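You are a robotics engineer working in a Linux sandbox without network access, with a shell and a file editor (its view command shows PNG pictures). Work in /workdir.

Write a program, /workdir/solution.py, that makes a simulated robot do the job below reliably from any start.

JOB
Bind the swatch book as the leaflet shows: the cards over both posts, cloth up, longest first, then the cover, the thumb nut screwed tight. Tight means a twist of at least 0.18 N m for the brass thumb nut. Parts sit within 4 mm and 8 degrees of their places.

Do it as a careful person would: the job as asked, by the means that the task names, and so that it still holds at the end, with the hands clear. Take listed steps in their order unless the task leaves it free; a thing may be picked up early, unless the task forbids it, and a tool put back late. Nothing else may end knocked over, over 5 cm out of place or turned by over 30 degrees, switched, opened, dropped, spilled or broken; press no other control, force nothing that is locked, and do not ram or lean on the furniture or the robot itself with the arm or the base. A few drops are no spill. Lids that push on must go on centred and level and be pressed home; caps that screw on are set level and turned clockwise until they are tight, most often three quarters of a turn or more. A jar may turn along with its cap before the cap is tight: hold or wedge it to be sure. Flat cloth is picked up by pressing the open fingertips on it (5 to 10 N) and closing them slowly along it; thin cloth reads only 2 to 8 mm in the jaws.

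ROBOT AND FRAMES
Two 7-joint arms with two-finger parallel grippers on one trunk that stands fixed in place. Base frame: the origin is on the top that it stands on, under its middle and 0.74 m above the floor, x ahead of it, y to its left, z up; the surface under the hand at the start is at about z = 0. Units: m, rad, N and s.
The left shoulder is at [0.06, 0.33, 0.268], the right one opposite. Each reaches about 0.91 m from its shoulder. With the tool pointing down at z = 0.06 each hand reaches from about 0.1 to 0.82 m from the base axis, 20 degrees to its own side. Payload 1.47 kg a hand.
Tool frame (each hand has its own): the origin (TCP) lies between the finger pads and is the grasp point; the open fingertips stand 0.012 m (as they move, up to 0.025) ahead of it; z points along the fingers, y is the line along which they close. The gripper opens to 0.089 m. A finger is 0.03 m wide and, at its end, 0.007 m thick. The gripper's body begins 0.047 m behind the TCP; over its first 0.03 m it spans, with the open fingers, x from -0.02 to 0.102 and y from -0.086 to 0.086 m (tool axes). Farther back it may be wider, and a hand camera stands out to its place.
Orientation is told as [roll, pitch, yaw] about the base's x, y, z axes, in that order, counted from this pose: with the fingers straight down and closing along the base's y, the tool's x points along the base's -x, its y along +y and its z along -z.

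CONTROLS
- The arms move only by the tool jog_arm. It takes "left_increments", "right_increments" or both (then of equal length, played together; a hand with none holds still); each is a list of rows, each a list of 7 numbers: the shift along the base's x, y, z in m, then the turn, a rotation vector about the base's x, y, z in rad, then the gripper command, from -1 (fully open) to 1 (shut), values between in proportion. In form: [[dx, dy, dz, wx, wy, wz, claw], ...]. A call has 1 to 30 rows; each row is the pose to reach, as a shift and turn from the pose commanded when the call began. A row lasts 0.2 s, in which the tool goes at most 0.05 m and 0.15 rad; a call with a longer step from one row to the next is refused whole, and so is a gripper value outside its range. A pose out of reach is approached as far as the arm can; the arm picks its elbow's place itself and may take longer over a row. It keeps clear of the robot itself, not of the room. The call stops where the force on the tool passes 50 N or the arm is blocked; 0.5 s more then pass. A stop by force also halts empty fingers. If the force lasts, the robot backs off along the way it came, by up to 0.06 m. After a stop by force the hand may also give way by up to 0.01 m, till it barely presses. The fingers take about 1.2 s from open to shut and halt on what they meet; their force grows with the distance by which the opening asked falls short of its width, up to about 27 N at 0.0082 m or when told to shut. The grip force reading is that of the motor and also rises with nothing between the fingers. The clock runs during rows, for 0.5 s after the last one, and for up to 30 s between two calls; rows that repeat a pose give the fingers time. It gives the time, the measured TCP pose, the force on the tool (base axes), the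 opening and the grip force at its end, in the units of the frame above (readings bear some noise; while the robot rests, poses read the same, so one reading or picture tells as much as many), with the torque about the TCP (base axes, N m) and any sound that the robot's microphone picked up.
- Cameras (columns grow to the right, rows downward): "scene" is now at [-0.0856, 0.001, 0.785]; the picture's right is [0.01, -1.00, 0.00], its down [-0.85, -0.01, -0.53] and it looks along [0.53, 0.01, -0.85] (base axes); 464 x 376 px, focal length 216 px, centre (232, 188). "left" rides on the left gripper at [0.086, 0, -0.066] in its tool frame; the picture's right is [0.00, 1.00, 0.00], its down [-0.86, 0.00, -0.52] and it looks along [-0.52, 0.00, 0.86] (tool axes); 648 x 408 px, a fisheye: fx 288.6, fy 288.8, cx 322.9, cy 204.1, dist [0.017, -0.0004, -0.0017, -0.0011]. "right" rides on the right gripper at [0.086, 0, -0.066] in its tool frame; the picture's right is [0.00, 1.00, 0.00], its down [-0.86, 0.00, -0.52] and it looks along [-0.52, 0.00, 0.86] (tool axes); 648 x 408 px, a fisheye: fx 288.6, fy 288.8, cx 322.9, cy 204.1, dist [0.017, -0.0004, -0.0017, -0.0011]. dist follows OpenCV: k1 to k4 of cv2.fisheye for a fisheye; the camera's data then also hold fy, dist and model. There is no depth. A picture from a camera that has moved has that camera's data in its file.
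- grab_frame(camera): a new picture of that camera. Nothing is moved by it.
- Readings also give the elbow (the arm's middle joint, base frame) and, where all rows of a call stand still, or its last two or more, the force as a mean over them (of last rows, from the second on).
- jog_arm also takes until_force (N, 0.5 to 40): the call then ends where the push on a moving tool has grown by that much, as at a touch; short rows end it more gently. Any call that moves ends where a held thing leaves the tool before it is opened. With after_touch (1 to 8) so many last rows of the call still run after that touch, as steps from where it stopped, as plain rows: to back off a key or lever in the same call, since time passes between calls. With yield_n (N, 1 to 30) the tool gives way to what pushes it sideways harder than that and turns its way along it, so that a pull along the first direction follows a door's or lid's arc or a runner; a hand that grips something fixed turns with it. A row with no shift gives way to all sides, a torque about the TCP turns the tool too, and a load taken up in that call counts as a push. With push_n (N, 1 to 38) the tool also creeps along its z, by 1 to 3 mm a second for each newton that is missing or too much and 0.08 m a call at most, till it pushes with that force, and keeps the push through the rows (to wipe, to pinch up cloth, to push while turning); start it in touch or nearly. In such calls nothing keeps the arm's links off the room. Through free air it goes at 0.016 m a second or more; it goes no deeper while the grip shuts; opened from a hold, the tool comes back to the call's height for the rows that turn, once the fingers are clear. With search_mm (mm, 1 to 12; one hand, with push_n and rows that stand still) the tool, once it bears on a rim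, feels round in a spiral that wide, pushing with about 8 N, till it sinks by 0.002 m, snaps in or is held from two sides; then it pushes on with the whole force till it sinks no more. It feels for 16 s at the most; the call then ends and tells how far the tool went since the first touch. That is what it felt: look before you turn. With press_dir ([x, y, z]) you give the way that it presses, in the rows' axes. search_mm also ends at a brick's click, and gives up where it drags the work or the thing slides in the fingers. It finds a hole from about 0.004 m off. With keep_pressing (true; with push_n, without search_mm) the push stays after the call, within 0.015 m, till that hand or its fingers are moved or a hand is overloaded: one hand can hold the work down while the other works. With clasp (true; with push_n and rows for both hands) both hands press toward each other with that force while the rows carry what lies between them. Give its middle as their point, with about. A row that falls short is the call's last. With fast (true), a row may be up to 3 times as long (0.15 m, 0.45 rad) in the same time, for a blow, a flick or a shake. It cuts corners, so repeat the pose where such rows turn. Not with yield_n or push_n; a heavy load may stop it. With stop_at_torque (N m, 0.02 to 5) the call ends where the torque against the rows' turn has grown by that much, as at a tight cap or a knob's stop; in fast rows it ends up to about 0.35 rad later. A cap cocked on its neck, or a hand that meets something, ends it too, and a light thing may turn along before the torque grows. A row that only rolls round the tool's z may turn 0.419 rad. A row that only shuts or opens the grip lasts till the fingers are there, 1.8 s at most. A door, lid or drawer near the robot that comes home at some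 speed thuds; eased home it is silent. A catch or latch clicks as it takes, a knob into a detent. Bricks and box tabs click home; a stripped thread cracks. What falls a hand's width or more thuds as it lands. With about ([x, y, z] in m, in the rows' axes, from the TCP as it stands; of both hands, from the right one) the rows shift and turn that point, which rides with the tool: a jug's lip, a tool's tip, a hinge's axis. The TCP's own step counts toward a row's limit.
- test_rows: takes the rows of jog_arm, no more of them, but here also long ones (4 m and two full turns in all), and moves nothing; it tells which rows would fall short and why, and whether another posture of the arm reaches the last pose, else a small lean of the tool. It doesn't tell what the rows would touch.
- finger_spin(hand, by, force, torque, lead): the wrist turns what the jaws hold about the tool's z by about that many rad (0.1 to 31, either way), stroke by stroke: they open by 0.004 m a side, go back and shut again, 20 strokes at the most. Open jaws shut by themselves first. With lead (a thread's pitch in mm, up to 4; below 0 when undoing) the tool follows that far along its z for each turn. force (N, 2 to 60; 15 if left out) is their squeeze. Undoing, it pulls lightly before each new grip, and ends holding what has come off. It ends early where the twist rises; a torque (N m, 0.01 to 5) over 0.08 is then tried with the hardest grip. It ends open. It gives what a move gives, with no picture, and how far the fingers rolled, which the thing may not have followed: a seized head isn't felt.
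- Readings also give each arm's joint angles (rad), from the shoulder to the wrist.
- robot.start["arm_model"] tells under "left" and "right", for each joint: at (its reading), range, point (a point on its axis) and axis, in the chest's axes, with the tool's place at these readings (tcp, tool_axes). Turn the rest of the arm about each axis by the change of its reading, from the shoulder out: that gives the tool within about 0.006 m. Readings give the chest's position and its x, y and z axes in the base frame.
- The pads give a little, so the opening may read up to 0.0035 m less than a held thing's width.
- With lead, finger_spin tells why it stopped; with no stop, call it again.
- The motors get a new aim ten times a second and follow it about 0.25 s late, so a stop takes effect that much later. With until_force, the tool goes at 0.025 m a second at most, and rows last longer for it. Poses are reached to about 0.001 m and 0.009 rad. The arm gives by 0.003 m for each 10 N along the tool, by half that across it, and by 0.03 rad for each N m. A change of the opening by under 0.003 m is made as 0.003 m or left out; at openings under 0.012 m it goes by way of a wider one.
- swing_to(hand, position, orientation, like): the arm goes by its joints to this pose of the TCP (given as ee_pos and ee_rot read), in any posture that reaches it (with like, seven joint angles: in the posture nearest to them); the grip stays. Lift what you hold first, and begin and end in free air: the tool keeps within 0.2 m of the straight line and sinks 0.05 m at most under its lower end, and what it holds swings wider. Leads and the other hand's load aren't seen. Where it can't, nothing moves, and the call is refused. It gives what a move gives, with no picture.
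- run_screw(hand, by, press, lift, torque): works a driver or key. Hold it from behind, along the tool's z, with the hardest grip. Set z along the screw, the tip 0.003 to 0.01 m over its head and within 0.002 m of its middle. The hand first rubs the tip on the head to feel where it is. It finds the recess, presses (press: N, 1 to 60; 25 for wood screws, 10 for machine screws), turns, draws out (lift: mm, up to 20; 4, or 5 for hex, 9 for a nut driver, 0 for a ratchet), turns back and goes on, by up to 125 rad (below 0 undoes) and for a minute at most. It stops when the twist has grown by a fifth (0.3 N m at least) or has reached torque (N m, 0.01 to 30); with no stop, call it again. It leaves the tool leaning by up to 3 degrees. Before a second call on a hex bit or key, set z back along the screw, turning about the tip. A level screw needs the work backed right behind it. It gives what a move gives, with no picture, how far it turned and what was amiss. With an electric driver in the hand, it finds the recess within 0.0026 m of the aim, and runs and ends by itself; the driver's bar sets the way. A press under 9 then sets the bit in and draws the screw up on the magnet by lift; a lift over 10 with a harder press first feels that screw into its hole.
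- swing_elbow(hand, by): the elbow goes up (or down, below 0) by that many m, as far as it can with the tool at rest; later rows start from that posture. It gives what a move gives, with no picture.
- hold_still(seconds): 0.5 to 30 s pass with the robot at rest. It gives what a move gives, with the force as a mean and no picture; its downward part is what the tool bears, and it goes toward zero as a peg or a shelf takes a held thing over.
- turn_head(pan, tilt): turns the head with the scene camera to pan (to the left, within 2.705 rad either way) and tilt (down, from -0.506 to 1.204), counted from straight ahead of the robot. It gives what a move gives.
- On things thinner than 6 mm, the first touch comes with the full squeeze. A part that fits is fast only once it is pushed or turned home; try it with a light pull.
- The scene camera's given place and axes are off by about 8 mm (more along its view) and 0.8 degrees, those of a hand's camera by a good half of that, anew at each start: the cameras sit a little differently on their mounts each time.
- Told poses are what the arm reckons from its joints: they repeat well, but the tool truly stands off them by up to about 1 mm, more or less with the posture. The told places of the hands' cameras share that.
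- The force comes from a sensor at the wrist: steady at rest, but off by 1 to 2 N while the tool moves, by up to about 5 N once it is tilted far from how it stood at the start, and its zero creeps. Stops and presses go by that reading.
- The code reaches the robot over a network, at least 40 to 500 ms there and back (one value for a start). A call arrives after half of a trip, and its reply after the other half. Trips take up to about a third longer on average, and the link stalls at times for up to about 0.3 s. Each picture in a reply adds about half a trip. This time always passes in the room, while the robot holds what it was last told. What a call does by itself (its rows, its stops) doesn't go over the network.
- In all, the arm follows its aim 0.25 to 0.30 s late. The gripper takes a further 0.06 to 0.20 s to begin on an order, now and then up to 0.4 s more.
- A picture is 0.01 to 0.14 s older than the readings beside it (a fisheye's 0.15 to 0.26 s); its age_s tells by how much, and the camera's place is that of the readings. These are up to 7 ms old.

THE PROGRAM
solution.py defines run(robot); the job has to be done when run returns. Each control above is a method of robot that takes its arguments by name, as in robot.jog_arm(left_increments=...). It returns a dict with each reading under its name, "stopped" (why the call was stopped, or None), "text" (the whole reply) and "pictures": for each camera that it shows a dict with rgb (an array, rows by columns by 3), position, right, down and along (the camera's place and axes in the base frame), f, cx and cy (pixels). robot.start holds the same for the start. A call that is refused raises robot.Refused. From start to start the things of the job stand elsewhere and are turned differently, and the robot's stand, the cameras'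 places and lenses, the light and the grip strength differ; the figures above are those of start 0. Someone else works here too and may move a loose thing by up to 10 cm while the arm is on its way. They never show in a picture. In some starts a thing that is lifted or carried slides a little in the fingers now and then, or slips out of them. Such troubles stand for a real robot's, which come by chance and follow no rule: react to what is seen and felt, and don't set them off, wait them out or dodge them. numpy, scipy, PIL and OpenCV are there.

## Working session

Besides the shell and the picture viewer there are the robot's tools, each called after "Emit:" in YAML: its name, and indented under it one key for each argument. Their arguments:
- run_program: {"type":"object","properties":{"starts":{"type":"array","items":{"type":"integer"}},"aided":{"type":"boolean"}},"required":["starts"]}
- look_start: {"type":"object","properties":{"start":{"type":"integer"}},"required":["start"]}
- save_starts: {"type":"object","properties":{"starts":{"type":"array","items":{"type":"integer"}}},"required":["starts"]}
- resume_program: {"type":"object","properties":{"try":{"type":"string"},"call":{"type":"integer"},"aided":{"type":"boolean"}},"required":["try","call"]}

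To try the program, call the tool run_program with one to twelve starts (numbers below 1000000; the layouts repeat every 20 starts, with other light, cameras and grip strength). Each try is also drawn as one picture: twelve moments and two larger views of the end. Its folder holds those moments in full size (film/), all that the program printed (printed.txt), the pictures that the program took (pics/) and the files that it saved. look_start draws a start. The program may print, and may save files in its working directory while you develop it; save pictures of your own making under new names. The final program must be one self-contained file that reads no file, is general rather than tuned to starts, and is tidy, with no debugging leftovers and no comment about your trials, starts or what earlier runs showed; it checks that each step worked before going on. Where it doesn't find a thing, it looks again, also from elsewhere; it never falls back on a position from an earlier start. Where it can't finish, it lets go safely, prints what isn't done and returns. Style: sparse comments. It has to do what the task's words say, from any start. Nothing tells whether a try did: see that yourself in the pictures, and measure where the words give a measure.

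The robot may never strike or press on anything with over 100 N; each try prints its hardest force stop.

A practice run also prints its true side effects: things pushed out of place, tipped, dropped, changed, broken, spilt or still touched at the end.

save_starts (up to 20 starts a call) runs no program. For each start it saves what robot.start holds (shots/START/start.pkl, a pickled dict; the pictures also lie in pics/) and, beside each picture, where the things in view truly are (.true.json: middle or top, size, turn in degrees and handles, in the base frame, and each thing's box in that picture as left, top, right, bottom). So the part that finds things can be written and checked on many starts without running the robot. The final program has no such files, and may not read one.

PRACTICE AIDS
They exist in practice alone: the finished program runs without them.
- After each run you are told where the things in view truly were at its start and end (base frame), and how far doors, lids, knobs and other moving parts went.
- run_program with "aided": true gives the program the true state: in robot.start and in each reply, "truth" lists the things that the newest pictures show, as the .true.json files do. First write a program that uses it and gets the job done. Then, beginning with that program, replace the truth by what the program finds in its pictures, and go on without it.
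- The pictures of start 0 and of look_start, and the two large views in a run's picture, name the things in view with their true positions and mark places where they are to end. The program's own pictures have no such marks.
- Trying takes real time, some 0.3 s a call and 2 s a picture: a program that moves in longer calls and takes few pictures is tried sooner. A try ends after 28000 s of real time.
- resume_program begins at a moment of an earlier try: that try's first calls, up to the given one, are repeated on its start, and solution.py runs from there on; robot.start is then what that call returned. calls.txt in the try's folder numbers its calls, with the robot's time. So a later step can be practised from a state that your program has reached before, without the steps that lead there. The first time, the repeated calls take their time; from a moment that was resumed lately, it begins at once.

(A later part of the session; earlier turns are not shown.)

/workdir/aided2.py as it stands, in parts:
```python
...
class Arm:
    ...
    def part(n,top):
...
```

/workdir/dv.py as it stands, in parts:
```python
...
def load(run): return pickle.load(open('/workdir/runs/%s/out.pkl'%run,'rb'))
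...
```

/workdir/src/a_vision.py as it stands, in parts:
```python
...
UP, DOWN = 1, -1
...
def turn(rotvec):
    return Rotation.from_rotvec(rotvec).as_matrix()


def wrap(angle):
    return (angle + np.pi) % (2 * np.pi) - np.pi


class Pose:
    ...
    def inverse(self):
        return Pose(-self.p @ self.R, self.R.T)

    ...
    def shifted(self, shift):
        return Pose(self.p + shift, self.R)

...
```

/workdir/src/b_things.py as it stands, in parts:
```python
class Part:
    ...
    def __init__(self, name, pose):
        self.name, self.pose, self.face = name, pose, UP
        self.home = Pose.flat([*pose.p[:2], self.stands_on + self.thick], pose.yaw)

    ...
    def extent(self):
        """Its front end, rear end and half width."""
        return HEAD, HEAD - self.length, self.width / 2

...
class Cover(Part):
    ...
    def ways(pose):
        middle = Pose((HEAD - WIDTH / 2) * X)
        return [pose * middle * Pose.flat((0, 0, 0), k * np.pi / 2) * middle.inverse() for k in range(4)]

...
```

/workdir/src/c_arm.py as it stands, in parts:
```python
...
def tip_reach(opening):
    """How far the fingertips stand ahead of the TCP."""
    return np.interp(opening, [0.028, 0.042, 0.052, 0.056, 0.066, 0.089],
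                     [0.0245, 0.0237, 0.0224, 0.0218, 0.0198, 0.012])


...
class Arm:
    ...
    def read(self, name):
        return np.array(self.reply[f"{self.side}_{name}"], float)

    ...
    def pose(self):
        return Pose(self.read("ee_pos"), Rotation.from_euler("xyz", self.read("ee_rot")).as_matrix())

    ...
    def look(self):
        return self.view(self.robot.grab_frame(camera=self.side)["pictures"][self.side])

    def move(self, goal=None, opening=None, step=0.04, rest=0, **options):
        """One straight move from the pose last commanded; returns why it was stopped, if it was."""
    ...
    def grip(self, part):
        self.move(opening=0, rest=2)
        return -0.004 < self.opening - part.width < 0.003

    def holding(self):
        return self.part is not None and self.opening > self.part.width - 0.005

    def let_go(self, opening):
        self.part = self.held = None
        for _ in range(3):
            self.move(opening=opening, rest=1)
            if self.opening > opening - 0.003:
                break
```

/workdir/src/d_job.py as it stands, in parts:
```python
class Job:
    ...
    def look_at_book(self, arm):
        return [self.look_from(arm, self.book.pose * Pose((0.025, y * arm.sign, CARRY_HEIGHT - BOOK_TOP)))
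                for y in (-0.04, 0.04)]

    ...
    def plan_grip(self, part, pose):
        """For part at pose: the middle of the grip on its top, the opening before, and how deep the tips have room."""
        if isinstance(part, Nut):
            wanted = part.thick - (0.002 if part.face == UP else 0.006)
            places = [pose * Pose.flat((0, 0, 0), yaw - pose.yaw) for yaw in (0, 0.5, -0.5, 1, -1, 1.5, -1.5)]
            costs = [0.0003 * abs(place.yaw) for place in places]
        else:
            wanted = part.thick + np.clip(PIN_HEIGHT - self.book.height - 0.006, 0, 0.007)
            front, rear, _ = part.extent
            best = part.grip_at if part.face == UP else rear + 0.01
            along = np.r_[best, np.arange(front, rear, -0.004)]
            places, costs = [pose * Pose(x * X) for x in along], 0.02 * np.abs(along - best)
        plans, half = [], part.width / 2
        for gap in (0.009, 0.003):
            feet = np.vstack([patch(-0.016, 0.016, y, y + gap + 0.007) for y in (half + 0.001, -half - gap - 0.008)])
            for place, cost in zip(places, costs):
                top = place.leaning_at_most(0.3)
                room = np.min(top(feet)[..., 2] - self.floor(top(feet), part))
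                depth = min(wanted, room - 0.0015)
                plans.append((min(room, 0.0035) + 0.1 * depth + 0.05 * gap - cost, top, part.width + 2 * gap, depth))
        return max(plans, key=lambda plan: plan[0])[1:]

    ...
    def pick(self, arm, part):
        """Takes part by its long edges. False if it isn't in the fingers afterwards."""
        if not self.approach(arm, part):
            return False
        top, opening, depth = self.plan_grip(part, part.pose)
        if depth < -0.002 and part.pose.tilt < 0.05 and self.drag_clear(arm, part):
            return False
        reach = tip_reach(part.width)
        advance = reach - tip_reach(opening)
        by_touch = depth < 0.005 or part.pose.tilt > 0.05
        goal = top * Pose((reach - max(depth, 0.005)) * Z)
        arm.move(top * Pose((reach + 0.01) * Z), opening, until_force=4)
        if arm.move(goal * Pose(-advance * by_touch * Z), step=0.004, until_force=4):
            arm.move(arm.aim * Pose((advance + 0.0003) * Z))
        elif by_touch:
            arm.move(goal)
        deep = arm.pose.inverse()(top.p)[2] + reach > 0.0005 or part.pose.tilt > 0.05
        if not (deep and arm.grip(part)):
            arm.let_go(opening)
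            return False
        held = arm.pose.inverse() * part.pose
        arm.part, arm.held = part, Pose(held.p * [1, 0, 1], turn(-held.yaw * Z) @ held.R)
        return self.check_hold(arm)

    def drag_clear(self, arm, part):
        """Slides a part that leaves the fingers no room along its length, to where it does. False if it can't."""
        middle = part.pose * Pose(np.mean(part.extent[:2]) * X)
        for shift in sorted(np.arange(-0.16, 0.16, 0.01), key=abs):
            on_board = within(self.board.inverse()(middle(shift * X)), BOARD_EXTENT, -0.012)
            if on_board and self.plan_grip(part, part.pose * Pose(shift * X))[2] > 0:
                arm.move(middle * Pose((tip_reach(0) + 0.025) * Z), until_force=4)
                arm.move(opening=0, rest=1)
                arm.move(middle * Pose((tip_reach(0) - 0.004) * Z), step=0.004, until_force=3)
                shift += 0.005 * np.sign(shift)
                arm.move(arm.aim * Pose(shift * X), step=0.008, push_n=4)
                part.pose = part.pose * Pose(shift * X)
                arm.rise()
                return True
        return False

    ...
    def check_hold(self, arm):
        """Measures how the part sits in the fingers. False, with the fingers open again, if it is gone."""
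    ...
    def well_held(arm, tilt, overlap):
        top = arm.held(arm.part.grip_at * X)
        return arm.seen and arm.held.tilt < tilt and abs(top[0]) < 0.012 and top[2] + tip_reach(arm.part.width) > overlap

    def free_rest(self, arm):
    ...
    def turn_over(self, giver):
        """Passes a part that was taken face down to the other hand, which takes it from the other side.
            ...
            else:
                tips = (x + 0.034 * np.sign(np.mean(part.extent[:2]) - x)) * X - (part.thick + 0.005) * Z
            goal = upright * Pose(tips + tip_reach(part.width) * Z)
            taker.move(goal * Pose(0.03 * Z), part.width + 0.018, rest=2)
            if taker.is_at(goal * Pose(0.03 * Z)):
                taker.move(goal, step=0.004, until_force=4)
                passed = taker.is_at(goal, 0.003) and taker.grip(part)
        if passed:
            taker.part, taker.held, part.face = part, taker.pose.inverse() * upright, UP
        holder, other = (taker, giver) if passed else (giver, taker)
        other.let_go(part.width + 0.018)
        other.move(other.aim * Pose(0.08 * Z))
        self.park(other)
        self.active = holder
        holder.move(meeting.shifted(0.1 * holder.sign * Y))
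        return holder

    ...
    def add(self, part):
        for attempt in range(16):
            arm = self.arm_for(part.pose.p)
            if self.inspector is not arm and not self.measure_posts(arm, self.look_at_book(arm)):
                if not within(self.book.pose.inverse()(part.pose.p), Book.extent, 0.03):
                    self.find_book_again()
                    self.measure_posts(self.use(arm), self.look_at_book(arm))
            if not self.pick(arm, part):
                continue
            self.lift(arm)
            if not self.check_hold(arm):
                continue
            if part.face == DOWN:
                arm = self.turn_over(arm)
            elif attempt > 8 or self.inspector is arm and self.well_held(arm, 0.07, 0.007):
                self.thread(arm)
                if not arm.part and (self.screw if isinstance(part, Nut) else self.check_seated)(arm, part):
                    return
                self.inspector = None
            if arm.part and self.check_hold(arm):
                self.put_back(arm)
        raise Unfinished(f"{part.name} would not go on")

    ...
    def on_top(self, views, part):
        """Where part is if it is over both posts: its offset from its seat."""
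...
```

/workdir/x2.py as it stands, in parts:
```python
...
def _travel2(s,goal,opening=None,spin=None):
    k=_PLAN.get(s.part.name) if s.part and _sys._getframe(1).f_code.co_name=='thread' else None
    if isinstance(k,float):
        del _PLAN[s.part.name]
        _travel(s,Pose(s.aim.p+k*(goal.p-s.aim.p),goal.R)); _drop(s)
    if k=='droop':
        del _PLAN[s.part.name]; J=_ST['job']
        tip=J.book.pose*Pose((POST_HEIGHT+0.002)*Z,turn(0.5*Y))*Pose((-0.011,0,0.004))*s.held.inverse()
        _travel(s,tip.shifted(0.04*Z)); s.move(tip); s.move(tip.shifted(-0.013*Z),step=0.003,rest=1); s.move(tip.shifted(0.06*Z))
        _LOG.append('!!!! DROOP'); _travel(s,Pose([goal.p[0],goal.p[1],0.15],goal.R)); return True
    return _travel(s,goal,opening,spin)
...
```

View /workdir/v/m.png

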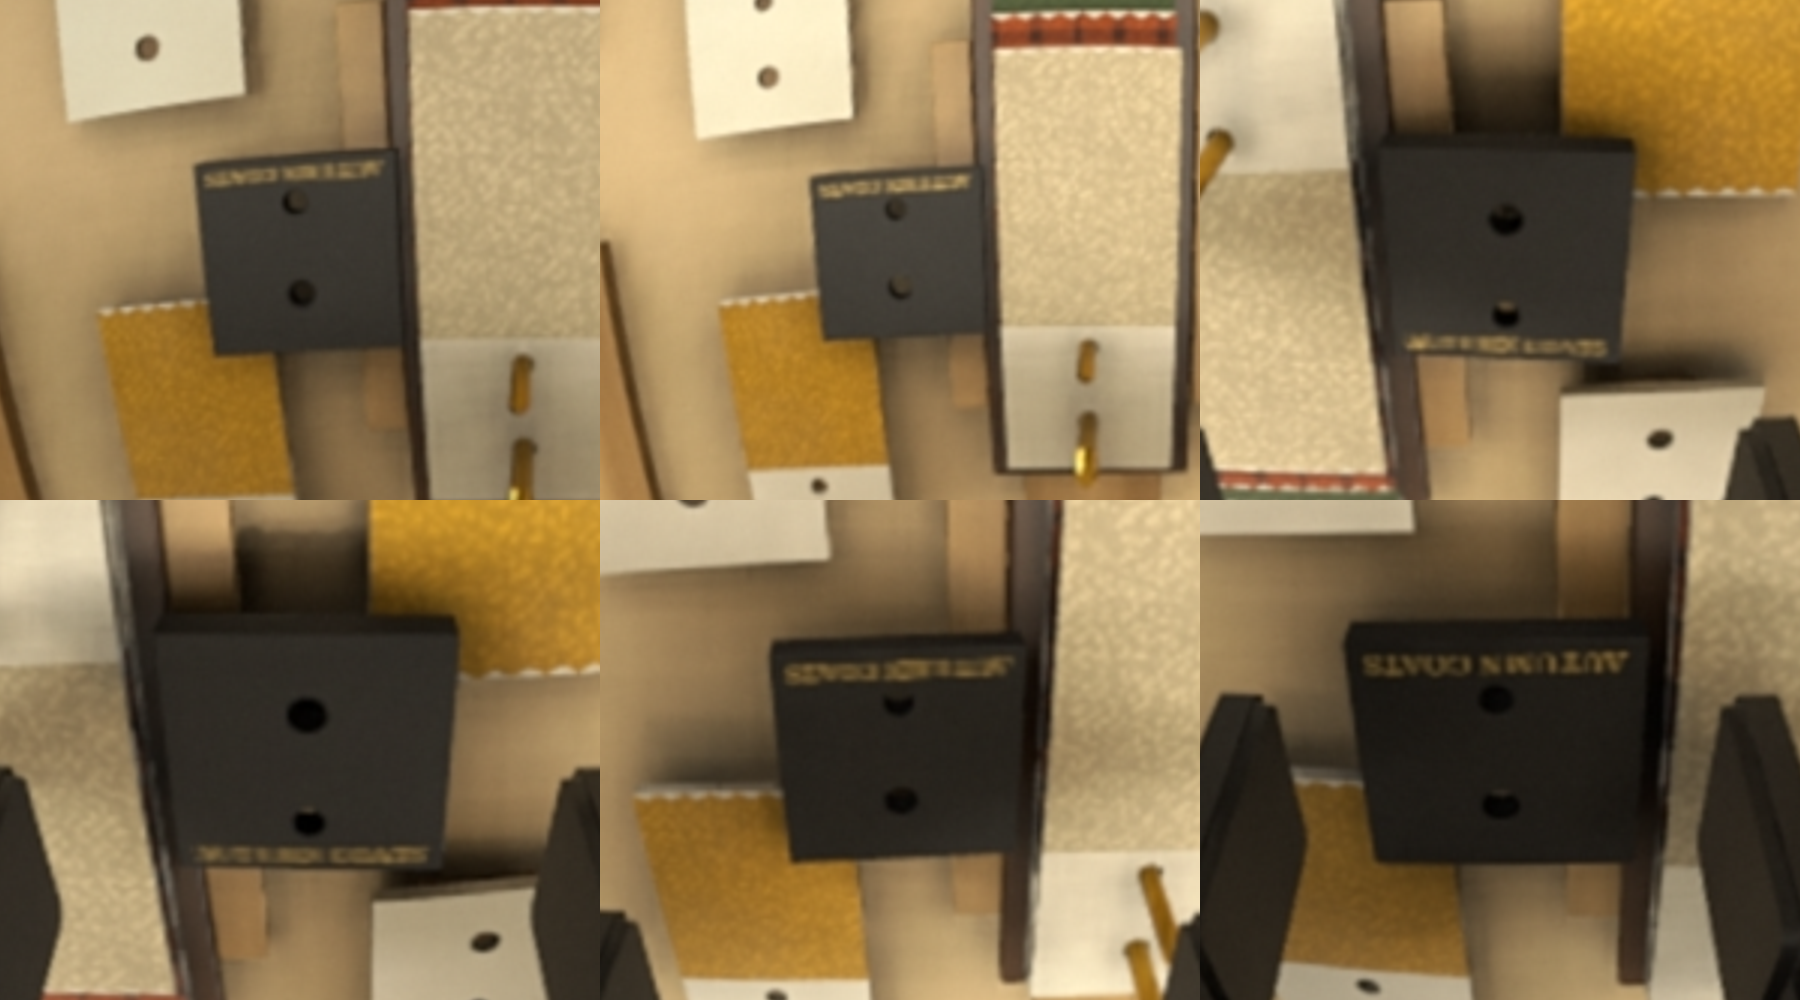

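```bash
cd /workdir && python3 - <<'E'
import pickle,glob,os
for f in sorted(glob.glob('runs/0[01]*/out.pkl')):
    try: d=pickle.load(open(f,'rb'))
    except Exception as e: continue
    if not isinstance(d,list) or not d or not isinstance(d[0],dict): continue
    out=[]; last={}
    for i,e in enumerate(d):
        T=e.get('truth') or {}
        if not isinstance(T,dict): T={t['name']:t for t in T}
        for n,t in T.items():
            if ('card' in n or 'cover' in n or 'nut' in n) and t.get('tilt',0)>=8 and abs(last.get(n,0)-t['tilt'])>3: out.append('%d:%s:%s:%d'%(i,e.get('tag','')[:22],n[:6],t['tilt']))
            last[n]=t.get('tilt',0)
    print(f.split('/')[1],len(d),out[:8])
E
```

```text
010_start0 76 []
010_start2 76 []
010_start4 76 []
010_start5 76 ['12:lifted:green :32']
010_start6 76 []
010_start7 76 []
010_start8 76 []
010_start9 76 []
011_start0 9 ['1:slid:blue s:11']
011_start10 5 ['2:slid:green :30']
011_start11 6 []
011_start2 3 []
011_start4 5 []
011_start5 2 []
012_start1 142 []
013_start0 118 []
013_start10 170 []
013_start11 93 []
013_start2 148 ['114:look_at_book<screw<add:brass :180']
013_start4 118 []
013_start5 170 []
014_start3 56 ['15:check_hold<_exp<run:pink s:91', '18:_exp<run<run:pink s:180', '26:check_hold<_exp<run:black :90', '29:_exp<run<run:black :180', '37:check_hold<_exp<run:brass :90', '40:_exp<run<run:brass :180', '48:check_hold<_exp<run:blue s:91', '50:_exp<run<run:blue s:180']
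015_start3 16 []
016_start3 150 ['47:check_hold<pick<add:orange:17', '47:check_hold<pick<add:yellow:17', '61:check_hold<turn_over<_:cream :90', '62:approach<pick<add:cream :180', '66:check_hold<turn_over<a:cream :91', '74:check_hold<turn_over<a:cream :91', '75:check_hold<add<_exp:cream :180']
017_start6 152 ['18:look_at_book<check_sea:green :24', '67:look_at_book<check_sea:orange:17', '88:check_hold<turn_over<_:cream :90', '89:approach<pick<add:cream :180', '93:check_hold<turn_over<a:cream :90', '125:check_hold<turn_over<_:black :89', '126:approach<pick<add:black :180', '130:check_hold<turn_over<a:black :90']
018_start20 118 []
018_start21 118 []
018_start22 123 []
018_start23 118 []
019_start7 98 []
```

```bash
cd /workdir && python3 - <<'E'
p='src/d_job.py'; s=open(p).read()
s=s.replace('''            places, costs = [pose * Pose(x * X) for x in along], 0.02 * np.abs(along - best)
''','''            places, costs = [pose * Pose(x * X) for x in along], list(0.02 * np.abs(along - best))
        if isinstance(part, Cover):
            places += [way * Pose(part.grip_at * X) for way in Cover.ways(pose)[1::2]]
            costs += [0.001 + 0.0001 * abs(place.yaw) for place in places[-2:]]
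''')
a=s.index("        by_touch = depth < 0.005"); b=s.index("    def drag_clear(")
s=s[:a]+'''        by_touch = depth < 0.005 or part.pose.tilt > 0.05 or part.missed
        goal = top * Pose((reach - max(depth, 0.005) - 0.015 * part.missed) * Z)
        arm.move(top * Pose((reach + 0.01) * Z), opening, until_force=4)
        if arm.move(goal * Pose(-advance * by_touch * Z), step=0.004, until_force=4):
            arm.move(arm.aim * Pose((advance + 0.0003) * Z))
        elif by_touch:
            arm.move(goal)
        deep = arm.pose.inverse()(top.p)[2] + reach > 0.0005 or part.pose.tilt > 0.05
        part.missed = not (deep and arm.grip(part))
        if part.missed:
            arm.let_go(opening)
            return False
        arm.take(part, part.pose)
        return self.check_hold(arm)

'''+s[b:]
s=s.replace('''        return arm.seen and arm.held.tilt < tilt and abs(top[0]) < 0.012 and top[2] + tip_reach(arm.part.width) > overlap
''','''        square = arm.seen and arm.held.tilt < tilt and abs(arm.held.yaw) < 0.5
        return square and abs(top[0]) < 0.012 and top[2] + tip_reach(arm.part.width) > overlap
''')
s=s.replace('''            taker.part, taker.held, part.face = part, taker.pose.inverse() * upright, UP
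''','''            taker.take(part, upright)
            part.face = UP
''')
s=s.replace('''            if part.face == DOWN:
                arm = self.turn_over(arm)
            elif attempt > 8 or self.inspector is arm and self.well_held(arm, 0.07, 0.007):
''','''            ready = self.inspector is arm and self.well_held(arm, 0.07, 0.007)
            if part.face == DOWN and abs(arm.held.yaw) < 0.5:
                arm = self.turn_over(arm)
            elif part.face == UP and (ready or attempt > 8):
''')
open(p,'w').write(s)
p='src/c_arm.py'; s=open(p).read()
s=s.replace('''    def holding(self):''','''    def take(self, part, pose):
        """Notes that the fingers have shut on part at pose, which centres it and sets it square to them."""
        held = self.pose.inverse() * pose
        askew = wrap(4 * held.yaw) / 4 if isinstance(part, Cover) else held.yaw
        square = turn(-askew * Z) @ held.R
        self.part, self.held = part, Pose([held.p[0], -square[1, 0] * np.mean(part.extent[:2]), held.p[2]], square)

    def holding(self):''')
open(p,'w').write(s)
p='src/b_things.py'; s=open(p).read()
s=s.replace("self.name, self.pose, self.face = name, pose, UP\n","self.name, self.pose, self.face, self.missed = name, pose, UP, False\n")
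open(p,'w').write(s)
s=open('x2.py').read()
s=s.replace("Pose((-0.011,0,0.004))","Pose((-0.013,0,0.004))").replace("s.move(tip.shifted(-0.013*Z),step=0.003,rest=1)","s.move(tip.shifted(-0.024*Z),step=0.003,rest=2,until_force=32)").replace("turn(0.5*Y)","turn(0.6*Y)")
open('x2.py','w').write(s)
E
cat > x3.py <<'E'
def _TABLE(job):
    job.todo=[job.parts[i] for i in (0,1,4,9,10)]; job.screw=lambda a,n:a.look() and job.on_top(job.look_at_book(a),n) is not None
    return {0:'droop',1:'droop',9:0.7,10:0.6}
E
./build.sh dev x2.py x3.py
```

```text
(no output)
```

Emit:
run_program:
  starts: [7]
  aided: true

```text
start 7: the program ran to its end; ended at 398 s after 253 calls; force stops 0; side effects: none; picture: runs/020_start7/film.png
truly, at the start (base frame, m): green swatch card middle [0.332, 0.085, 0.038], turned -90.0 degrees; orange swatch card middle [0.434, -0.19, 0.038], turned -90.0 degrees; cream swatch card middle [0.439, 0.255, 0.038], turned -90.0 degrees; blue swatch card middle [0.315, 0.17, 0.038], turned -90.0 degrees; yellow swatch card middle [0.45, -0.105, 0.038], turned -90.0 degrees; purple swatch card middle [0.455, 0.17, 0.038], turned -90.0 degrees; teal swatch card middle [0.299, -0.105, 0.038], turned -90.0 degrees; red swatch card middle [0.293, 0.255, 0.038], turned -90.0 degrees; pink swatch card middle [0.472, 0.085, 0.038], turned -90.0 degrees; black book cover middle [0.282, -0.19, 0.04], turned -90.0 degrees; brass thumb nut middle [0.36, -0.275, 0.035], turned -90.0 degrees; swatch book back middle [0.38, -0.01, 0.061], turned -90.0 degrees; swatch work board middle [0.38, -0.01, 0.018], turned -90.0 degrees; swatch book leaflet middle [0.644, 0.004, 0.133], turned -88.0 degrees; teal t-shirt middle [0.527, 0.504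, 0.036], its own corners (two of the hem, then the upper outer ends) [[0.519, 0.522, 0.025], [0.513, 0.502, 0.005], [0.588, 0.485, 0.005], [0.423, 0.48, 0.012]], the middle of its top edge [0.524, 0.442, 0.005], 19% lying open; sample basket middle [0.52, 0.5, 0.03], turned -90.0 degrees
truly, at the end (base frame, m): green swatch card middle [0.38, -0.009, 0.039], turned -90.0 degrees; orange swatch card middle [0.385, -0.009, 0.043], turned -90.0 degrees; cream swatch card middle [0.439, 0.255, 0.038], turned -90.0 degrees; blue swatch card middle [0.315, 0.17, 0.038], turned -90.0 degrees; yellow swatch card middle [0.402, -0.01, 0.047], turned -90.0 degrees; purple swatch card middle [0.455, 0.17, 0.038], turned -90.0 degrees; teal swatch card middle [0.299, -0.105, 0.038], turned -90.0 degrees; red swatch card middle [0.293, 0.255, 0.038], turned -90.0 degrees; pink swatch card middle [0.472, 0.085, 0.038], turned -90.0 degrees; black book cover middle [0.429, -0.01, 0.053], turned -90.0 degrees; brass thumb nut middle [0.407, -0.132, 0.041], turned 0.0 degrees; teal t-shirt middle [0.527, 0.504, 0.036], its own corners (two of the hem, then the upper outer ends) [[0.519, 0.522, 0.025], [0.513, 0.502, 0.005], [0.588, 0.485, 0.005], [0.423, 0.48, 0.012]], the middle of its top edge [0.524, 0.442, 0.005], 19% lying open; sample basket middle [0.52, 0.5, 0.03], turned -90.0 degrees; checked neckerchief middle [0.542, -0.518, 0.021], its own corners [[0.514, -0.556, 0.001], [0.441, -0.469, 0.004], [0.515, -0.456, 0.025], [0.67, -0.607, 0.001]], 26% lying open; swatch book back middle [0.38, -0.01, 0.061], turned -90.0 degrees; swatch work board middle [0.38, -0.01, 0.018], turned -90.0 degrees
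{'the 151 mm card': 'droop', 'the 139 mm card': 'droop', 'the cover': 0.7, 'the thumb nut': 0.6}
the 151 mm card is on 139.8
the 139 mm card is on 188.0
the 106 mm card is on 216.4
DROP the cover [ 0.39 -0.06  0.14] 230.6
the cover is on 315.3
DROP the thumb nut [ 0.41 -0.12  0.14] 329.2
Stopped: the thumb nut was not found. Not done: the 131 mm card, the 117 mm card, the 95 mm card, the 85 mm card, the 73 mm card, the 66 mm card, the thumb nut.
```

```bash
cd /workdir && grep '##\|!!!!' runs/020_start7/log.txt | cut -c1-150 | grep -v 'measure_posts -> True' | awk '/## spot/{if($1==p)next; p=$1} {print}' | head -130
```

```text
15 ## calibrate -> (, , , , , ) [-3.33  0.83  6.35 -0.53 -0.37  0.11][439.95 -10.9   36.99]|[ 0.   -0.    0.18] (best 1.00 of 306)
29 ## calibrate -> (, , , , , ) [ 4.88 -1.45  2.57 -0.06  0.05 -0.18][440.49 -10.98  36.98]|[-0.   -0.01 -0.34] (best 1.00 of 265)
29 ## take_stock -> None 
37 ## spot -> True the 151 mm card face 1 [392.01  84.68  37.79]|[-0.    0.    0.19] (best 0.97 of 2)
39 ## spot -> True the 151 mm card face 1 [392.49  84.53  37.92]|[-0.    0.    0.31] (best 0.91 of 3)
43 ## check_hold -> True [  7.05  -0.05 -12.95]|[-0.41  0.09 -0.15] (best 0.91 of 1)
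43 ## pick -> True  (best 0.91 of 1)
45 ## check_hold -> True [  7.02  -0.13 -13.01]|[-0.53  0.09 -0.25] (best 0.77 of 1)
!!!! DROOP
51 ## check_hold -> True [  6.79  -0.22 -11.99]|[-0.64 -2.65 -0.01] (best 0.76 of 1)
57 ## lower -> True [ 0.26 -0.31 12.08]|[0.05 0.28 0.17] (best 0.00 of 0)
58 ## check_hold -> True [  6.62  -0.23 -11.82]|[-0.62 -2.6  -0.02] (best 0.72 of 31)
64 ## on_top -> [ 0.54 -0.31 -2.08 -0.17 -0.31  0.18] the 151 mm card (best 0.88 of 1)
64 ## add -> None  (best 0.84 of 1)
71 ## spot -> True the 139 mm card face 1 [ 488.02 -190.48   39.93]|[-0.36 -1.06 -0.23] (best 0.97 of 2)
73 ## spot -> True the 139 mm card face 1 [ 488.64 -190.29   38.99]|[-0.    0.   -0.25] (best 1.00 of 3)
77 ## check_hold -> True [  6.95   0.06 -11.98]|[-0.17  0.22 -0.14] (best 0.86 of 1)
77 ## pick -> True  (best 0.86 of 1)
79 ## check_hold -> True [  7.07   0.1  -12.12]|[-0.3   0.29 -0.14] (best 0.82 of 1)
!!!! DROOP
85 ## check_hold -> True [ 5.48  0.1  -7.87]|[ -0.28 -11.37  -0.27] (best 0.82 of 31)
93 ## lower -> True [ 0.01  0.14 19.31]|[-0.02 -0.14  0.08] (best 0.00 of 0)
94 ## check_hold -> True [ 5.01  0.16 -7.44]|[ -0.33 -11.02  -0.37] (best 0.70 of 31)
100 ## on_top -> [-0.84  0.01 -0.69 -0.17 -0.13 -0.15] the 139 mm card (best 0.92 of 1)
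100 ## add -> None  (best 0.87 of 1)
102 ## spot -> True the 106 mm card face 1 [ 488.39 -105.55   38.89]|[-0.   -0.   -0.24] (best 0.96 of 3)
104 ## spot -> True the 106 mm card face 1 [ 488.42 -105.3    39.24]|[-0.   -0.   -0.23] (best 1.00 of 2)
108 ## check_hold -> True [  6.57   0.03 -12.02]|[-0.15  0.3  -0.  ] (best 0.84 of 1)
108 ## pick -> True  (best 0.84 of 1)
110 ## check_hold -> True [  6.61   0.08 -12.06]|[-0.27  0.37  0.03] (best 0.77 of 1)
112 ## check_hold -> True [  6.69   0.07 -12.16]|[-0.27  0.43  0.01] (best 0.83 of 1)
118 ## lower -> True [ 0.39  0.34 17.89]|[-0.16  0.03  0.09] (best 0.00 of 0)
119 ## check_hold -> True [  6.46   0.06 -11.93]|[-0.3   0.52 -0.09] (best 0.69 of 31)
125 ## on_top -> [ 0.47  0.4  -1.    0.51  0.48 -0.04] the 106 mm card (best 0.92 of 1)
125 ## add -> None  (best 0.87 of 1)
127 ## spot -> True the cover face 1 [ 293.22 -190.71   41.18]|[-0.    0.   -0.22] (best 1.00 of 2)
129 ## spot -> True the cover face 1 [ 293.23 -190.56   41.91]|[-0.   0.  -0.3] (best 1.00 of 2)
133 ## check_hold -> True [10.16 -0.06 -9.36]|[ 0.2  -0.22 -0.05] (best 0.82 of 1)
133 ## pick -> True  (best 0.82 of 1)
135 ## check_hold -> True [10.28 -0.07 -9.41]|[ 0.27 -0.05 -0.08] (best 0.85 of 1)
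!!!! DROP the cover at [387.4 -64.4 137.8]|[-0.29 -0.4  -0.29]
140 ## check_hold -> False None (best 0.00 of 0)
145 ## on_top -> None the cover (best 0.24 of 7)
151 ## spot -> True the cover face 1 [395.72 -65.15  42.17]|[ 0.   -0.   -1.59] (best 1.00 of 15)
151 ## pick -> False  (best 1.00 of 28)
154 ## spot -> True the cover face 1 [394.87 -65.06  43.75]|[ 2.28 -2.92 -2.19] (best 0.91 of 2)
156 ## spot -> True the cover face 1 [395.04 -65.12  42.98]|[ 0.    0.   -2.08] (best 0.82 of 6)
161 ## check_hold -> True [ -0.02 -10.05 -16.84]|[ -0.17   0.28 -89.99] (best 0.63 of 86)
161 ## pick -> True  (best 0.63 of 86)
163 ## check_hold -> True [  0.29 -10.03 -17.21]|[  0.01   0.48 -89.99] (best 0.86 of 1)
164 ## check_hold -> True [  0.41 -10.03 -17.36]|[  0.08   0.4  -90.  ] (best 0.86 of 1)
169 ## put_back -> None  (best 0.00 of 0)
172 ## spot -> True the cover face 1 [ 294.52 -191.04   41.55]|[ 0.   0.  -0.5] (best 1.00 of 2)
174 ## spot -> True the cover face 1 [ 294.84 -190.82   41.91]|[-0.    0.   -0.51] (best 1.00 of 2)
178 ## check_hold -> True [10.53 -0.12 -9.46]|[ 0.26 -0.02 -0.1 ] (best 0.83 of 1)
178 ## pick -> True  (best 0.83 of 1)
180 ## check_hold -> True [10.57 -0.13 -9.5 ]|[ 0.28  0.   -0.11] (best 0.83 of 1)
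182 ## check_hold -> True [10.75 -0.12 -9.65]|[ 0.19 -0.23 -0.12] (best 0.85 of 1)
190 ## lower -> True [ 0.29 -0.17 24.13]|[-0.1  -0.11 -0.3 ] (best 0.00 of 0)
191 ## check_hold -> True [10.59 -0.16 -9.63]|[ 0.25 -0.03 -0.17] (best 0.78 of 1)
197 ## on_top -> [-1.22 -0.06 -1.79  0.4   0.62  0.43] the cover (best 0.84 of 1)
197 ## add -> None  (best 0.83 of 1)
199 ## spot -> True the thumb nut face 1 [ 361.43 -275.39   38.72]|[-0.  0.  0.] (best 0.98 of 4)
201 ## spot -> True the thumb nut face 1 [ 361.   -275.36   40.37]|[0. 0. 0.] (best 0.98 of 4)
205 ## check_hold -> True [ -0.7   -0.01 -12.22]|[ 0.03  0.09 -0.  ] (best 0.98 of 1)
205 ## pick -> True  (best 0.98 of 1)
207 ## check_hold -> True [ -0.46  -0.   -12.46]|[ 0.06  0.11 -0.  ] (best 0.99 of 1)
!!!! DROP the thumb nut at [ 409.7 -116.   143.9]|[ 0.   -0.17  0.11]
212 ## check_hold -> False None (best 0.00 of 0)
217 ## on_top -> None the thumb nut (best 0.31 of 7)
223 ## spot -> False the thumb nut face 1 [440.85 -10.03 133.74]|[-0.05  0.05  0.11] (best 0.27 of 4)
225 ## spot -> False the thumb nut face 1 [440.85 -10.03 133.74]|[-0.05  0.05  0.11] (best 0.71 of 44)
227 ## spot -> False the thumb nut face 1 [440.85 -10.03 133.74]|[-0.05  0.05  0.11] (best 0.68 of 24)
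230 ## spot -> False the thumb nut face 1 [440.85 -10.03 133.74]|[-0.05  0.05  0.11] (best 0.52 of 26)
233 ## spot -> False the thumb nut face 1 [440.85 -10.03 133.74]|[-0.05  0.05  0.11] (best 0.30 of 4)
236 ## spot -> False the thumb nut face 1 [440.85 -10.03 133.74]|[-0.05  0.05  0.11] (best 0.44 of 4)
238 ## spot -> False the thumb nut face 1 [440.85 -10.03 133.74]|[-0.05  0.05  0.11] (best 0.30 of 4)
240 ## spot -> False the thumb nut face 1 [440.85 -10.03 133.74]|[-0.05  0.05  0.11] (best 0.55 of 24)
242 ## spot -> False the thumb nut face 1 [440.85 -10.03 133.74]|[-0.05  0.05  0.11] (best 0.16 of 4)
245 ## spot -> False the thumb nut face 1 [440.85 -10.03 133.74]|[-0.05  0.05  0.11] (best 0.26 of 4)
247 ## spot -> False the thumb nut face 1 [440.85 -10.03 133.74]|[-0.05  0.05  0.11] (best 0.09 of 6)
249 ## spot -> False the thumb nut face 1 [440.85 -10.03 133.74]|[-0.05  0.05  0.11] (best 0.48 of 44)
251 ## spot -> False the thumb nut face 1 [440.85 -10.03 133.74]|[-0.05  0.05  0.11] (best 0.43 of 4)
```

```bash
cd /workdir && cat build.sh && wc -l src/*.py && cat src/a_vision.py
```

```text
#!/bin/bash
# usage: build.sh [dev] [extra files]
cd /workdir
python3 - "$@" <<'P'
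import sys,glob
fs=sorted(glob.glob('src/[a-y]_*.py'))+(['src/z_dev.py']+sys.argv[2:] if sys.argv[1:] else [])
open('solution.py','w').write('\n\n\n'.join(open(f).read().strip('\n') for f in fs)+'\n')
P
python3 -c "import solution"
  302 src/a_vision.py
  299 src/b_things.py
  112 src/c_arm.py
  587 src/d_job.py
   54 src/z_dev.py
 1354 total
"""Binds the swatch book: cards (longest first) and cover over both posts, then the thumb nut."""
import copy

import cv2
import numpy as np
from scipy.optimize import least_squares
from scipy.spatial.transform import Rotation

# Sizes of the things, in m. A part's frame has its origin in the top of its front hole,
# x toward its head end and z up; the book's origin is the foot of its threaded post.
CARD_COUNT = 9
WIDTH = 0.052
HEAD = 0.016
PIN = -0.024
CLOTH = -0.031
CARD_THICK, COVER_THICK, NUT_THICK = 0.004, 0.008, 0.015
NUT_RADIUS, BOSS_RADIUS, BOSS_HEIGHT = 0.014, 0.007, 0.004
BOOK_WIDTH, BOOK_LENGTH, BOOK_HEAD = 0.066, 0.168, 0.024
POST_HEIGHT, PIN_HEIGHT = 0.057, 0.044
BOARD_TOP, RISER_TOP, BOOK_TOP = 0.027, 0.036, 0.037
BOARD_EXTENT = 0.074, -0.194, 0.31
RISER_WIDTH, RISER_INSET, FENCE_WIDTH = 0.028, 0.006, 0.015
THREAD_PITCH, THREAD_LEAD_IN = 0.001, 0.007

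FULL_OPENING = 0.089
CARRY_HEIGHT = 0.14
TIGHT, TIGHT_ENOUGH = 0.25, 0.2

UP, DOWN = 1, -1
X, Y, Z = np.eye(3)


def unit(v):
    return v / (np.linalg.norm(v, axis=-1, keepdims=True) + 1e-12)


def turn(rotvec):
    return Rotation.from_rotvec(rotvec).as_matrix()


def wrap(angle):
    return (angle + np.pi) % (2 * np.pi) - np.pi


class Pose:
    def __init__(self, p=(0, 0, 0), R=np.eye(3)):
        self.p, self.R = np.array(p, float), np.array(R, float)

    @classmethod
    def flat(cls, p, yaw=0.0):
        return cls(p, turn(yaw * Z))

    def __call__(self, points):
        return np.asarray(points, float) @ self.R.T + self.p

    def __mul__(self, other):
        return Pose(self(other.p), self.R @ other.R)

    def inverse(self):
        return Pose(-self.p @ self.R, self.R.T)

    def nudged(self, step):
        """Shifted by step[:3] and turned by step[3:], both in its own axes."""
        return Pose(self(step[:3]), self.R @ turn(step[3:]))

    def shifted(self, shift):
        return Pose(self.p + shift, self.R)

    def leaning_at_most(self, limit):
        level = turn(self.yaw * Z)
        lean = Rotation.from_matrix(level.T @ self.R).as_rotvec()
        return Pose(self.p, level @ turn(lean * min(1, limit / (np.linalg.norm(lean) + 1e-9))))

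    def step_to(self, other):
        rest = self.inverse() * other
        return np.r_[rest.p, Rotation.from_matrix(rest.R).as_rotvec()]

    @property
    def yaw(self):
        return np.arctan2(self.R[1, 0], self.R[0, 0])

    @property
    def tilt(self):
        return np.arccos(np.clip(self.R[2, 2], -1, 1))


class View:
    """A hand camera's picture, with the hand that took it."""

    def __init__(self, picture, hand, opening, mount=np.zeros(6)):
        self.picture, self.hand = picture, hand
        self.image = cv2.GaussianBlur(picture["rgb"].astype(np.float32), (0, 0), 0.7)
        self.remount(mount)
        self.frame = np.zeros(self.image.shape[:2], np.uint8)
        cv2.circle(self.frame, (round(picture["cx"]), round(picture["cy"])), 312, 1, -1)
        self.frame[:3] = self.frame[-3:] = 0
        self.clear = self.frame.copy()
        for side in (-1, 1):
            tip = [(x, side * (opening / 2 + y), -0.027) for x in (-0.019, 0.019) for y in (-0.003, 0.011)]
            root = [(x, side * (opening / 2 + y), 0.045) for x in (-0.02, 0.02) for y in (-0.003, 0.04)]
            outline = cv2.convexHull(self.project(hand(tip + root)).astype(np.int32))
            cv2.fillConvexPoly(self.clear, outline, 0)

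    def remount(self, mount):
        told = np.array([self.picture[k] for k in ("right", "down", "along")], float)
        self.axes = turn(mount[3:]) @ told
        self.at = np.asarray(self.picture["position"], float) + mount[:3] @ told

    def project(self, points):
        c, pic = (points - self.at) @ self.axes.T, self.picture
        radius = np.hypot(c[..., 0], c[..., 1]) + 1e-12
        angle = np.minimum(np.arctan2(radius, c[..., 2]), 1.5)
        scale = angle * np.polyval([*pic["dist"][::-1], 1], angle ** 2) / radius
        return np.stack([pic["cx"] + pic["f"] * scale * c[..., 0], pic["cy"] + pic["fy"] * scale * c[..., 1]], -1)

    def sample(self, pixels, image=None):
        image = self.image if image is None else image
        grid = pixels.reshape(-1, pixels.shape[-2], 2).astype(np.float32)
        return cv2.remap(image, grid, None, cv2.INTER_LINEAR).reshape(pixels.shape[:-1] + image.shape[2:])

    def colours(self, points):
        return self.sample(self.project(points))

    def sees(self, points):
        return self.sample(self.project(points), self.clear) > 0

    def seen_colours(self, points):
        return self.colours(points)[self.sees(points)]

    def without(self, borders):
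        """The same view with what lies inside these borders counted as hidden."""
        view = copy.copy(self)
        view.clear = self.clear.copy()
        for border in borders:
            cv2.fillPoly(view.clear, [self.project(border).round().astype(np.int32)], 0)
        return view

    def plan(self, z, reach=0.34, cell=0.001):
        """The level plane at height z as seen from above: its points, their colours, and which are in view."""
        steps = np.arange(-reach, reach, cell)
        middle = self.at + 0.3 * reach * self.hand.R[:, 0]
        x, y = np.meshgrid(middle[0] + steps, middle[1] + steps, indexing="ij")
        points = np.stack([x, y, np.full_like(x, z)], -1)
        pixels = self.project(points)
        steep = unit(self.at - points)[..., 2] > 0.4
        return points, self.sample(pixels), (self.sample(pixels, self.clear) > 0) & steep


# An outline is an array of rows: point, tangent and polarity. Polarity 1 says that it is
# brighter to the left of the tangent, -1 darker, 0 that the colour changes either way.
def line(a, b, polarity, z=0.0, spacing=0.003):
    a, b = np.array([*a, z]), np.array([*b, z])
    count = max(2, round(np.linalg.norm(b - a) / spacing))
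    return np.array([[*(a + (b - a) * s), *unit(b - a), polarity] for s in (np.arange(count) + 0.5) / count])


def arc(x, radius, polarity, z=0.0, start=0.0, end=2 * np.pi, count=12):
    angles = start + (end - start) * (np.arange(count) + 0.5) / count
    return np.array([[x + radius * np.cos(a), radius * np.sin(a), z, -np.sin(a), np.cos(a), 0, polarity]
                     for a in angles])


def upright(x, y, low, high, polarity):
    heights = np.linspace(low, high, max(2, round((high - low) / 0.0015)))
    return np.array([[x, y, z, 0, 0, 1, polarity] for z in heights])


def box_edges(eye, front, rear, half):
    """The four sides of a rectangle, anticlockwise, each with whether its face is turned to the eye."""
    corners = np.array([(front, -half), (front, half), (rear, half), (rear, -half)])
    for a, b in zip(corners, np.roll(corners, -1, 0)):
        along = unit(b - a)
        yield a + 0.002 * along, b - 0.002 * along, (eye[:2] - a) @ [along[1], -along[0]] > -0.001


class Edges:
    """Where a picture shows the points of an outline."""

    def __init__(self, view, outline, pose, reach, masked=True):
        points = pose(outline[:, :3])
        pixels = view.project(points)
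        along = unit(view.project(points + 1e-4 * outline[:, 3:6] @ pose.R.T) - pixels)
        left = np.stack([along[:, 1], -along[:, 0]], -1)
        steps = np.arange(-reach - 1, reach + 1.01, 0.5)
        scan = pixels[:, None] + steps[:, None] * left[:, None]
        profile = sum(view.sample(scan + s * along[:, None]) for s in (-0.8, 0, 0.8)) / 3
        slope = profile[:, 2:] - profile[:, :-2]
        polarity = outline[:, 6:7]
        strength = np.where(polarity == 0, np.linalg.norm(slope, axis=-1) / 3 ** 0.5,
                            polarity * (slope @ [0.05, 0.25, 0.7]))
        peaks = (strength[:, 1:-1] >= strength[:, :-2]) & (strength[:, 1:-1] > strength[:, 2:])
        merit = np.sqrt(np.maximum(strength[:, 1:-1], 0)) * peaks * np.exp(-0.5 * (steps[2:-2] / reach) ** 2)
        best, rows = merit.argmax(1) + 1, np.arange(len(points))
        before, peak, after = (strength[rows, best + k] for k in (-1, 0, 1))
        offset = steps[best + 1] + 0.25 * (before - after) / np.minimum(before - 2 * peak + after, -1e-6)
        contrast = peak / (profile[rows, best + 1].mean(-1) + 25)
        visible = view.sample(pixels, view.clear if masked else view.frame) > 0
        found = visible & (merit.max(1) > 0) & (peak > -0.25 * strength.min(1))
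        self.view, self.points, self.left, self.visible = view, outline[:, :3], left, visible
        self.pixels = pixels + np.where(found, offset, 0)[:, None] * left
        self.weight = found * np.clip((contrast - 0.008) / 0.04, 0, 1)

    def errors(self, pose):
        return ((self.view.project(pose(self.points)) - self.pixels) * self.left).sum(-1)

    def support(self, pose):
        """The share of the visible outline that lies on an edge."""
        hits = np.minimum(2 * self.weight, 1) * (np.abs(self.errors(pose)) < 1.0)
        return hits.sum() / max(self.visible.sum(), 0.5 * len(hits))


FREE = np.array([0.02, 0.02, 0.02, 0.2, 0.2, 0.3])
LEVEL = np.array([0.02, 0.02, 0.02, 1e-4, 1e-4, 0.3])
RESTING = np.array([0.02, 0.02, 5e-5, 5e-4, 5e-4, 0.3])


def fit(views, outline, pose, spread, reaches=(5, 3, 2, 2), masked=True):
    """Moves pose, by about spread in each of its six ways, till outline(eye) lies on the pictures' edges."""
    step = np.zeros(6)
    for reach in reaches:
        now = pose.nudged(step)
        found = [Edges(v, outline(now.inverse()(v.at)), now, reach, masked) for v in views]
        weight = np.concatenate([e.weight for e in found])

        def errors(s):
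            moved = pose.nudged(s)
            return np.concatenate([e.errors(moved) for e in found])

        slopes = np.stack([(errors(step + d) - errors(step)) / 1e-5 for d in np.eye(6) * 1e-5], -1)
        for scale in (0.5, 0.3, 0.2):
            error = errors(step)
            w = weight / (1 + (error / (scale * reach)) ** 2) ** 2
            normal = slopes.T @ (slopes * w[:, None]) + np.diag(1 / spread ** 2)
            step = step - np.linalg.solve(normal, slopes.T @ (w * error) + step / spread ** 2)
    pose = pose.nudged(step)
    return pose, np.mean([e.support(pose) for e in found])


def patch(x0, x1, y0, y1, z=0.0, cell=0.002):
    x, y = np.meshgrid(np.arange(x0, x1 + 1e-6, cell), np.arange(y0, y1 + 1e-6, cell), indexing="ij")
    return np.stack([x, y, np.full_like(x, z)], -1)


def disc(radius):
    return cv2.getStructuringElement(cv2.MORPH_ELLIPSE, (2 * radius + 1, 2 * radius + 1))


def dark_spots(points, colours, valid):
    grey = cv2.GaussianBlur(colours.mean(-1), (0, 0), 1.2)
    around = cv2.morphologyEx(grey, cv2.MORPH_CLOSE, disc(6))
    angles = np.arange(12) * np.pi / 6
    ring = np.min([np.roll(grey, (round(6 * np.cos(a)), round(6 * np.sin(a))), (0, 1)) for a in angles], 0)
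    depth = (np.minimum(ring, around) - grey) / (around + 10)
    inside = cv2.erode(valid.astype(np.uint8), disc(6)) > 0
    return points[(depth == cv2.dilate(depth, disc(5))) & (depth > 0.08) & inside]


def at_height(view, point, z):
    return view.at + (point - view.at) * (z - view.at[2]) / (point[2] - view.at[2])


def dark_boxes(view, z, width, length):
    """Poses at the middles of dark rectangles of about this size, x along their length."""
    points, colours, valid = view.plan(z, cell=0.002)
    grey = cv2.GaussianBlur(colours.max(-1), (0, 0), 1)
    light = np.percentile(grey[valid], 75)
    boxes = []
    for share in np.arange(0.75, 0.2, -0.06):
        dark = cv2.morphologyEx(((grey < share * light) & valid).astype(np.uint8), cv2.MORPH_OPEN, disc(5))
        for contour in cv2.findContours(dark, cv2.RETR_EXTERNAL, cv2.CHAIN_APPROX_SIMPLE)[0]:
            corners = points[0, 0, :2] + 0.002 * cv2.boxPoints(cv2.minAreaRect(contour))[:, ::-1]
            short, long = sorted((corners[1] - corners[0], corners[2] - corners[1]), key=np.linalg.norm)
            sizes = np.linalg.norm([short, long], axis=1) / [width, length]
            pose = Pose.flat([*corners.mean(0), z], np.arctan2(long[1], long[0]))
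            if 0.72 < sizes.min() and sizes.max() < 1.3 and all(np.linalg.norm(pose.p - b.p) > 0.004 for b in boxes):
                boxes.append(pose)
    return boxes


def brassiness(colours):
    red, green, blue = np.moveaxis(colours, -1, 0)
    return (np.minimum(red, 1.4 * green) - blue) / (red + blue + 20)


def settled(view, outline, pose):
    """Fits a thing that lies somewhere, as level unless it clearly leans."""
    level = fit([view], outline, pose, LEVEL) if pose.tilt < 0.02 else (pose, 0)
    free = fit([view], outline, pose, FREE, (7, 5, 3, 2, 2))
    if free[0].tilt < 0.05 and free[1] > level[1]:
        level = fit([view], outline, Pose.flat(free[0].p, free[0].yaw), LEVEL)
    return level if level[1] > free[1] - 0.08 and (free[0].tilt < 0.05 or level[1] > 0.88) else free


def distinct(view, fits):
    """The best of the fits for each place in the picture."""
    kept, places = [], []
    for pose, _ in sorted(fits, key=lambda f: -f[1]):
        place = at_height(view, pose(PIN / 2 * X), RISER_TOP)
        if all(np.linalg.norm(place - other) > 0.027 for other in places):
            kept.append(pose)
            places.append(place)
    return kept
```

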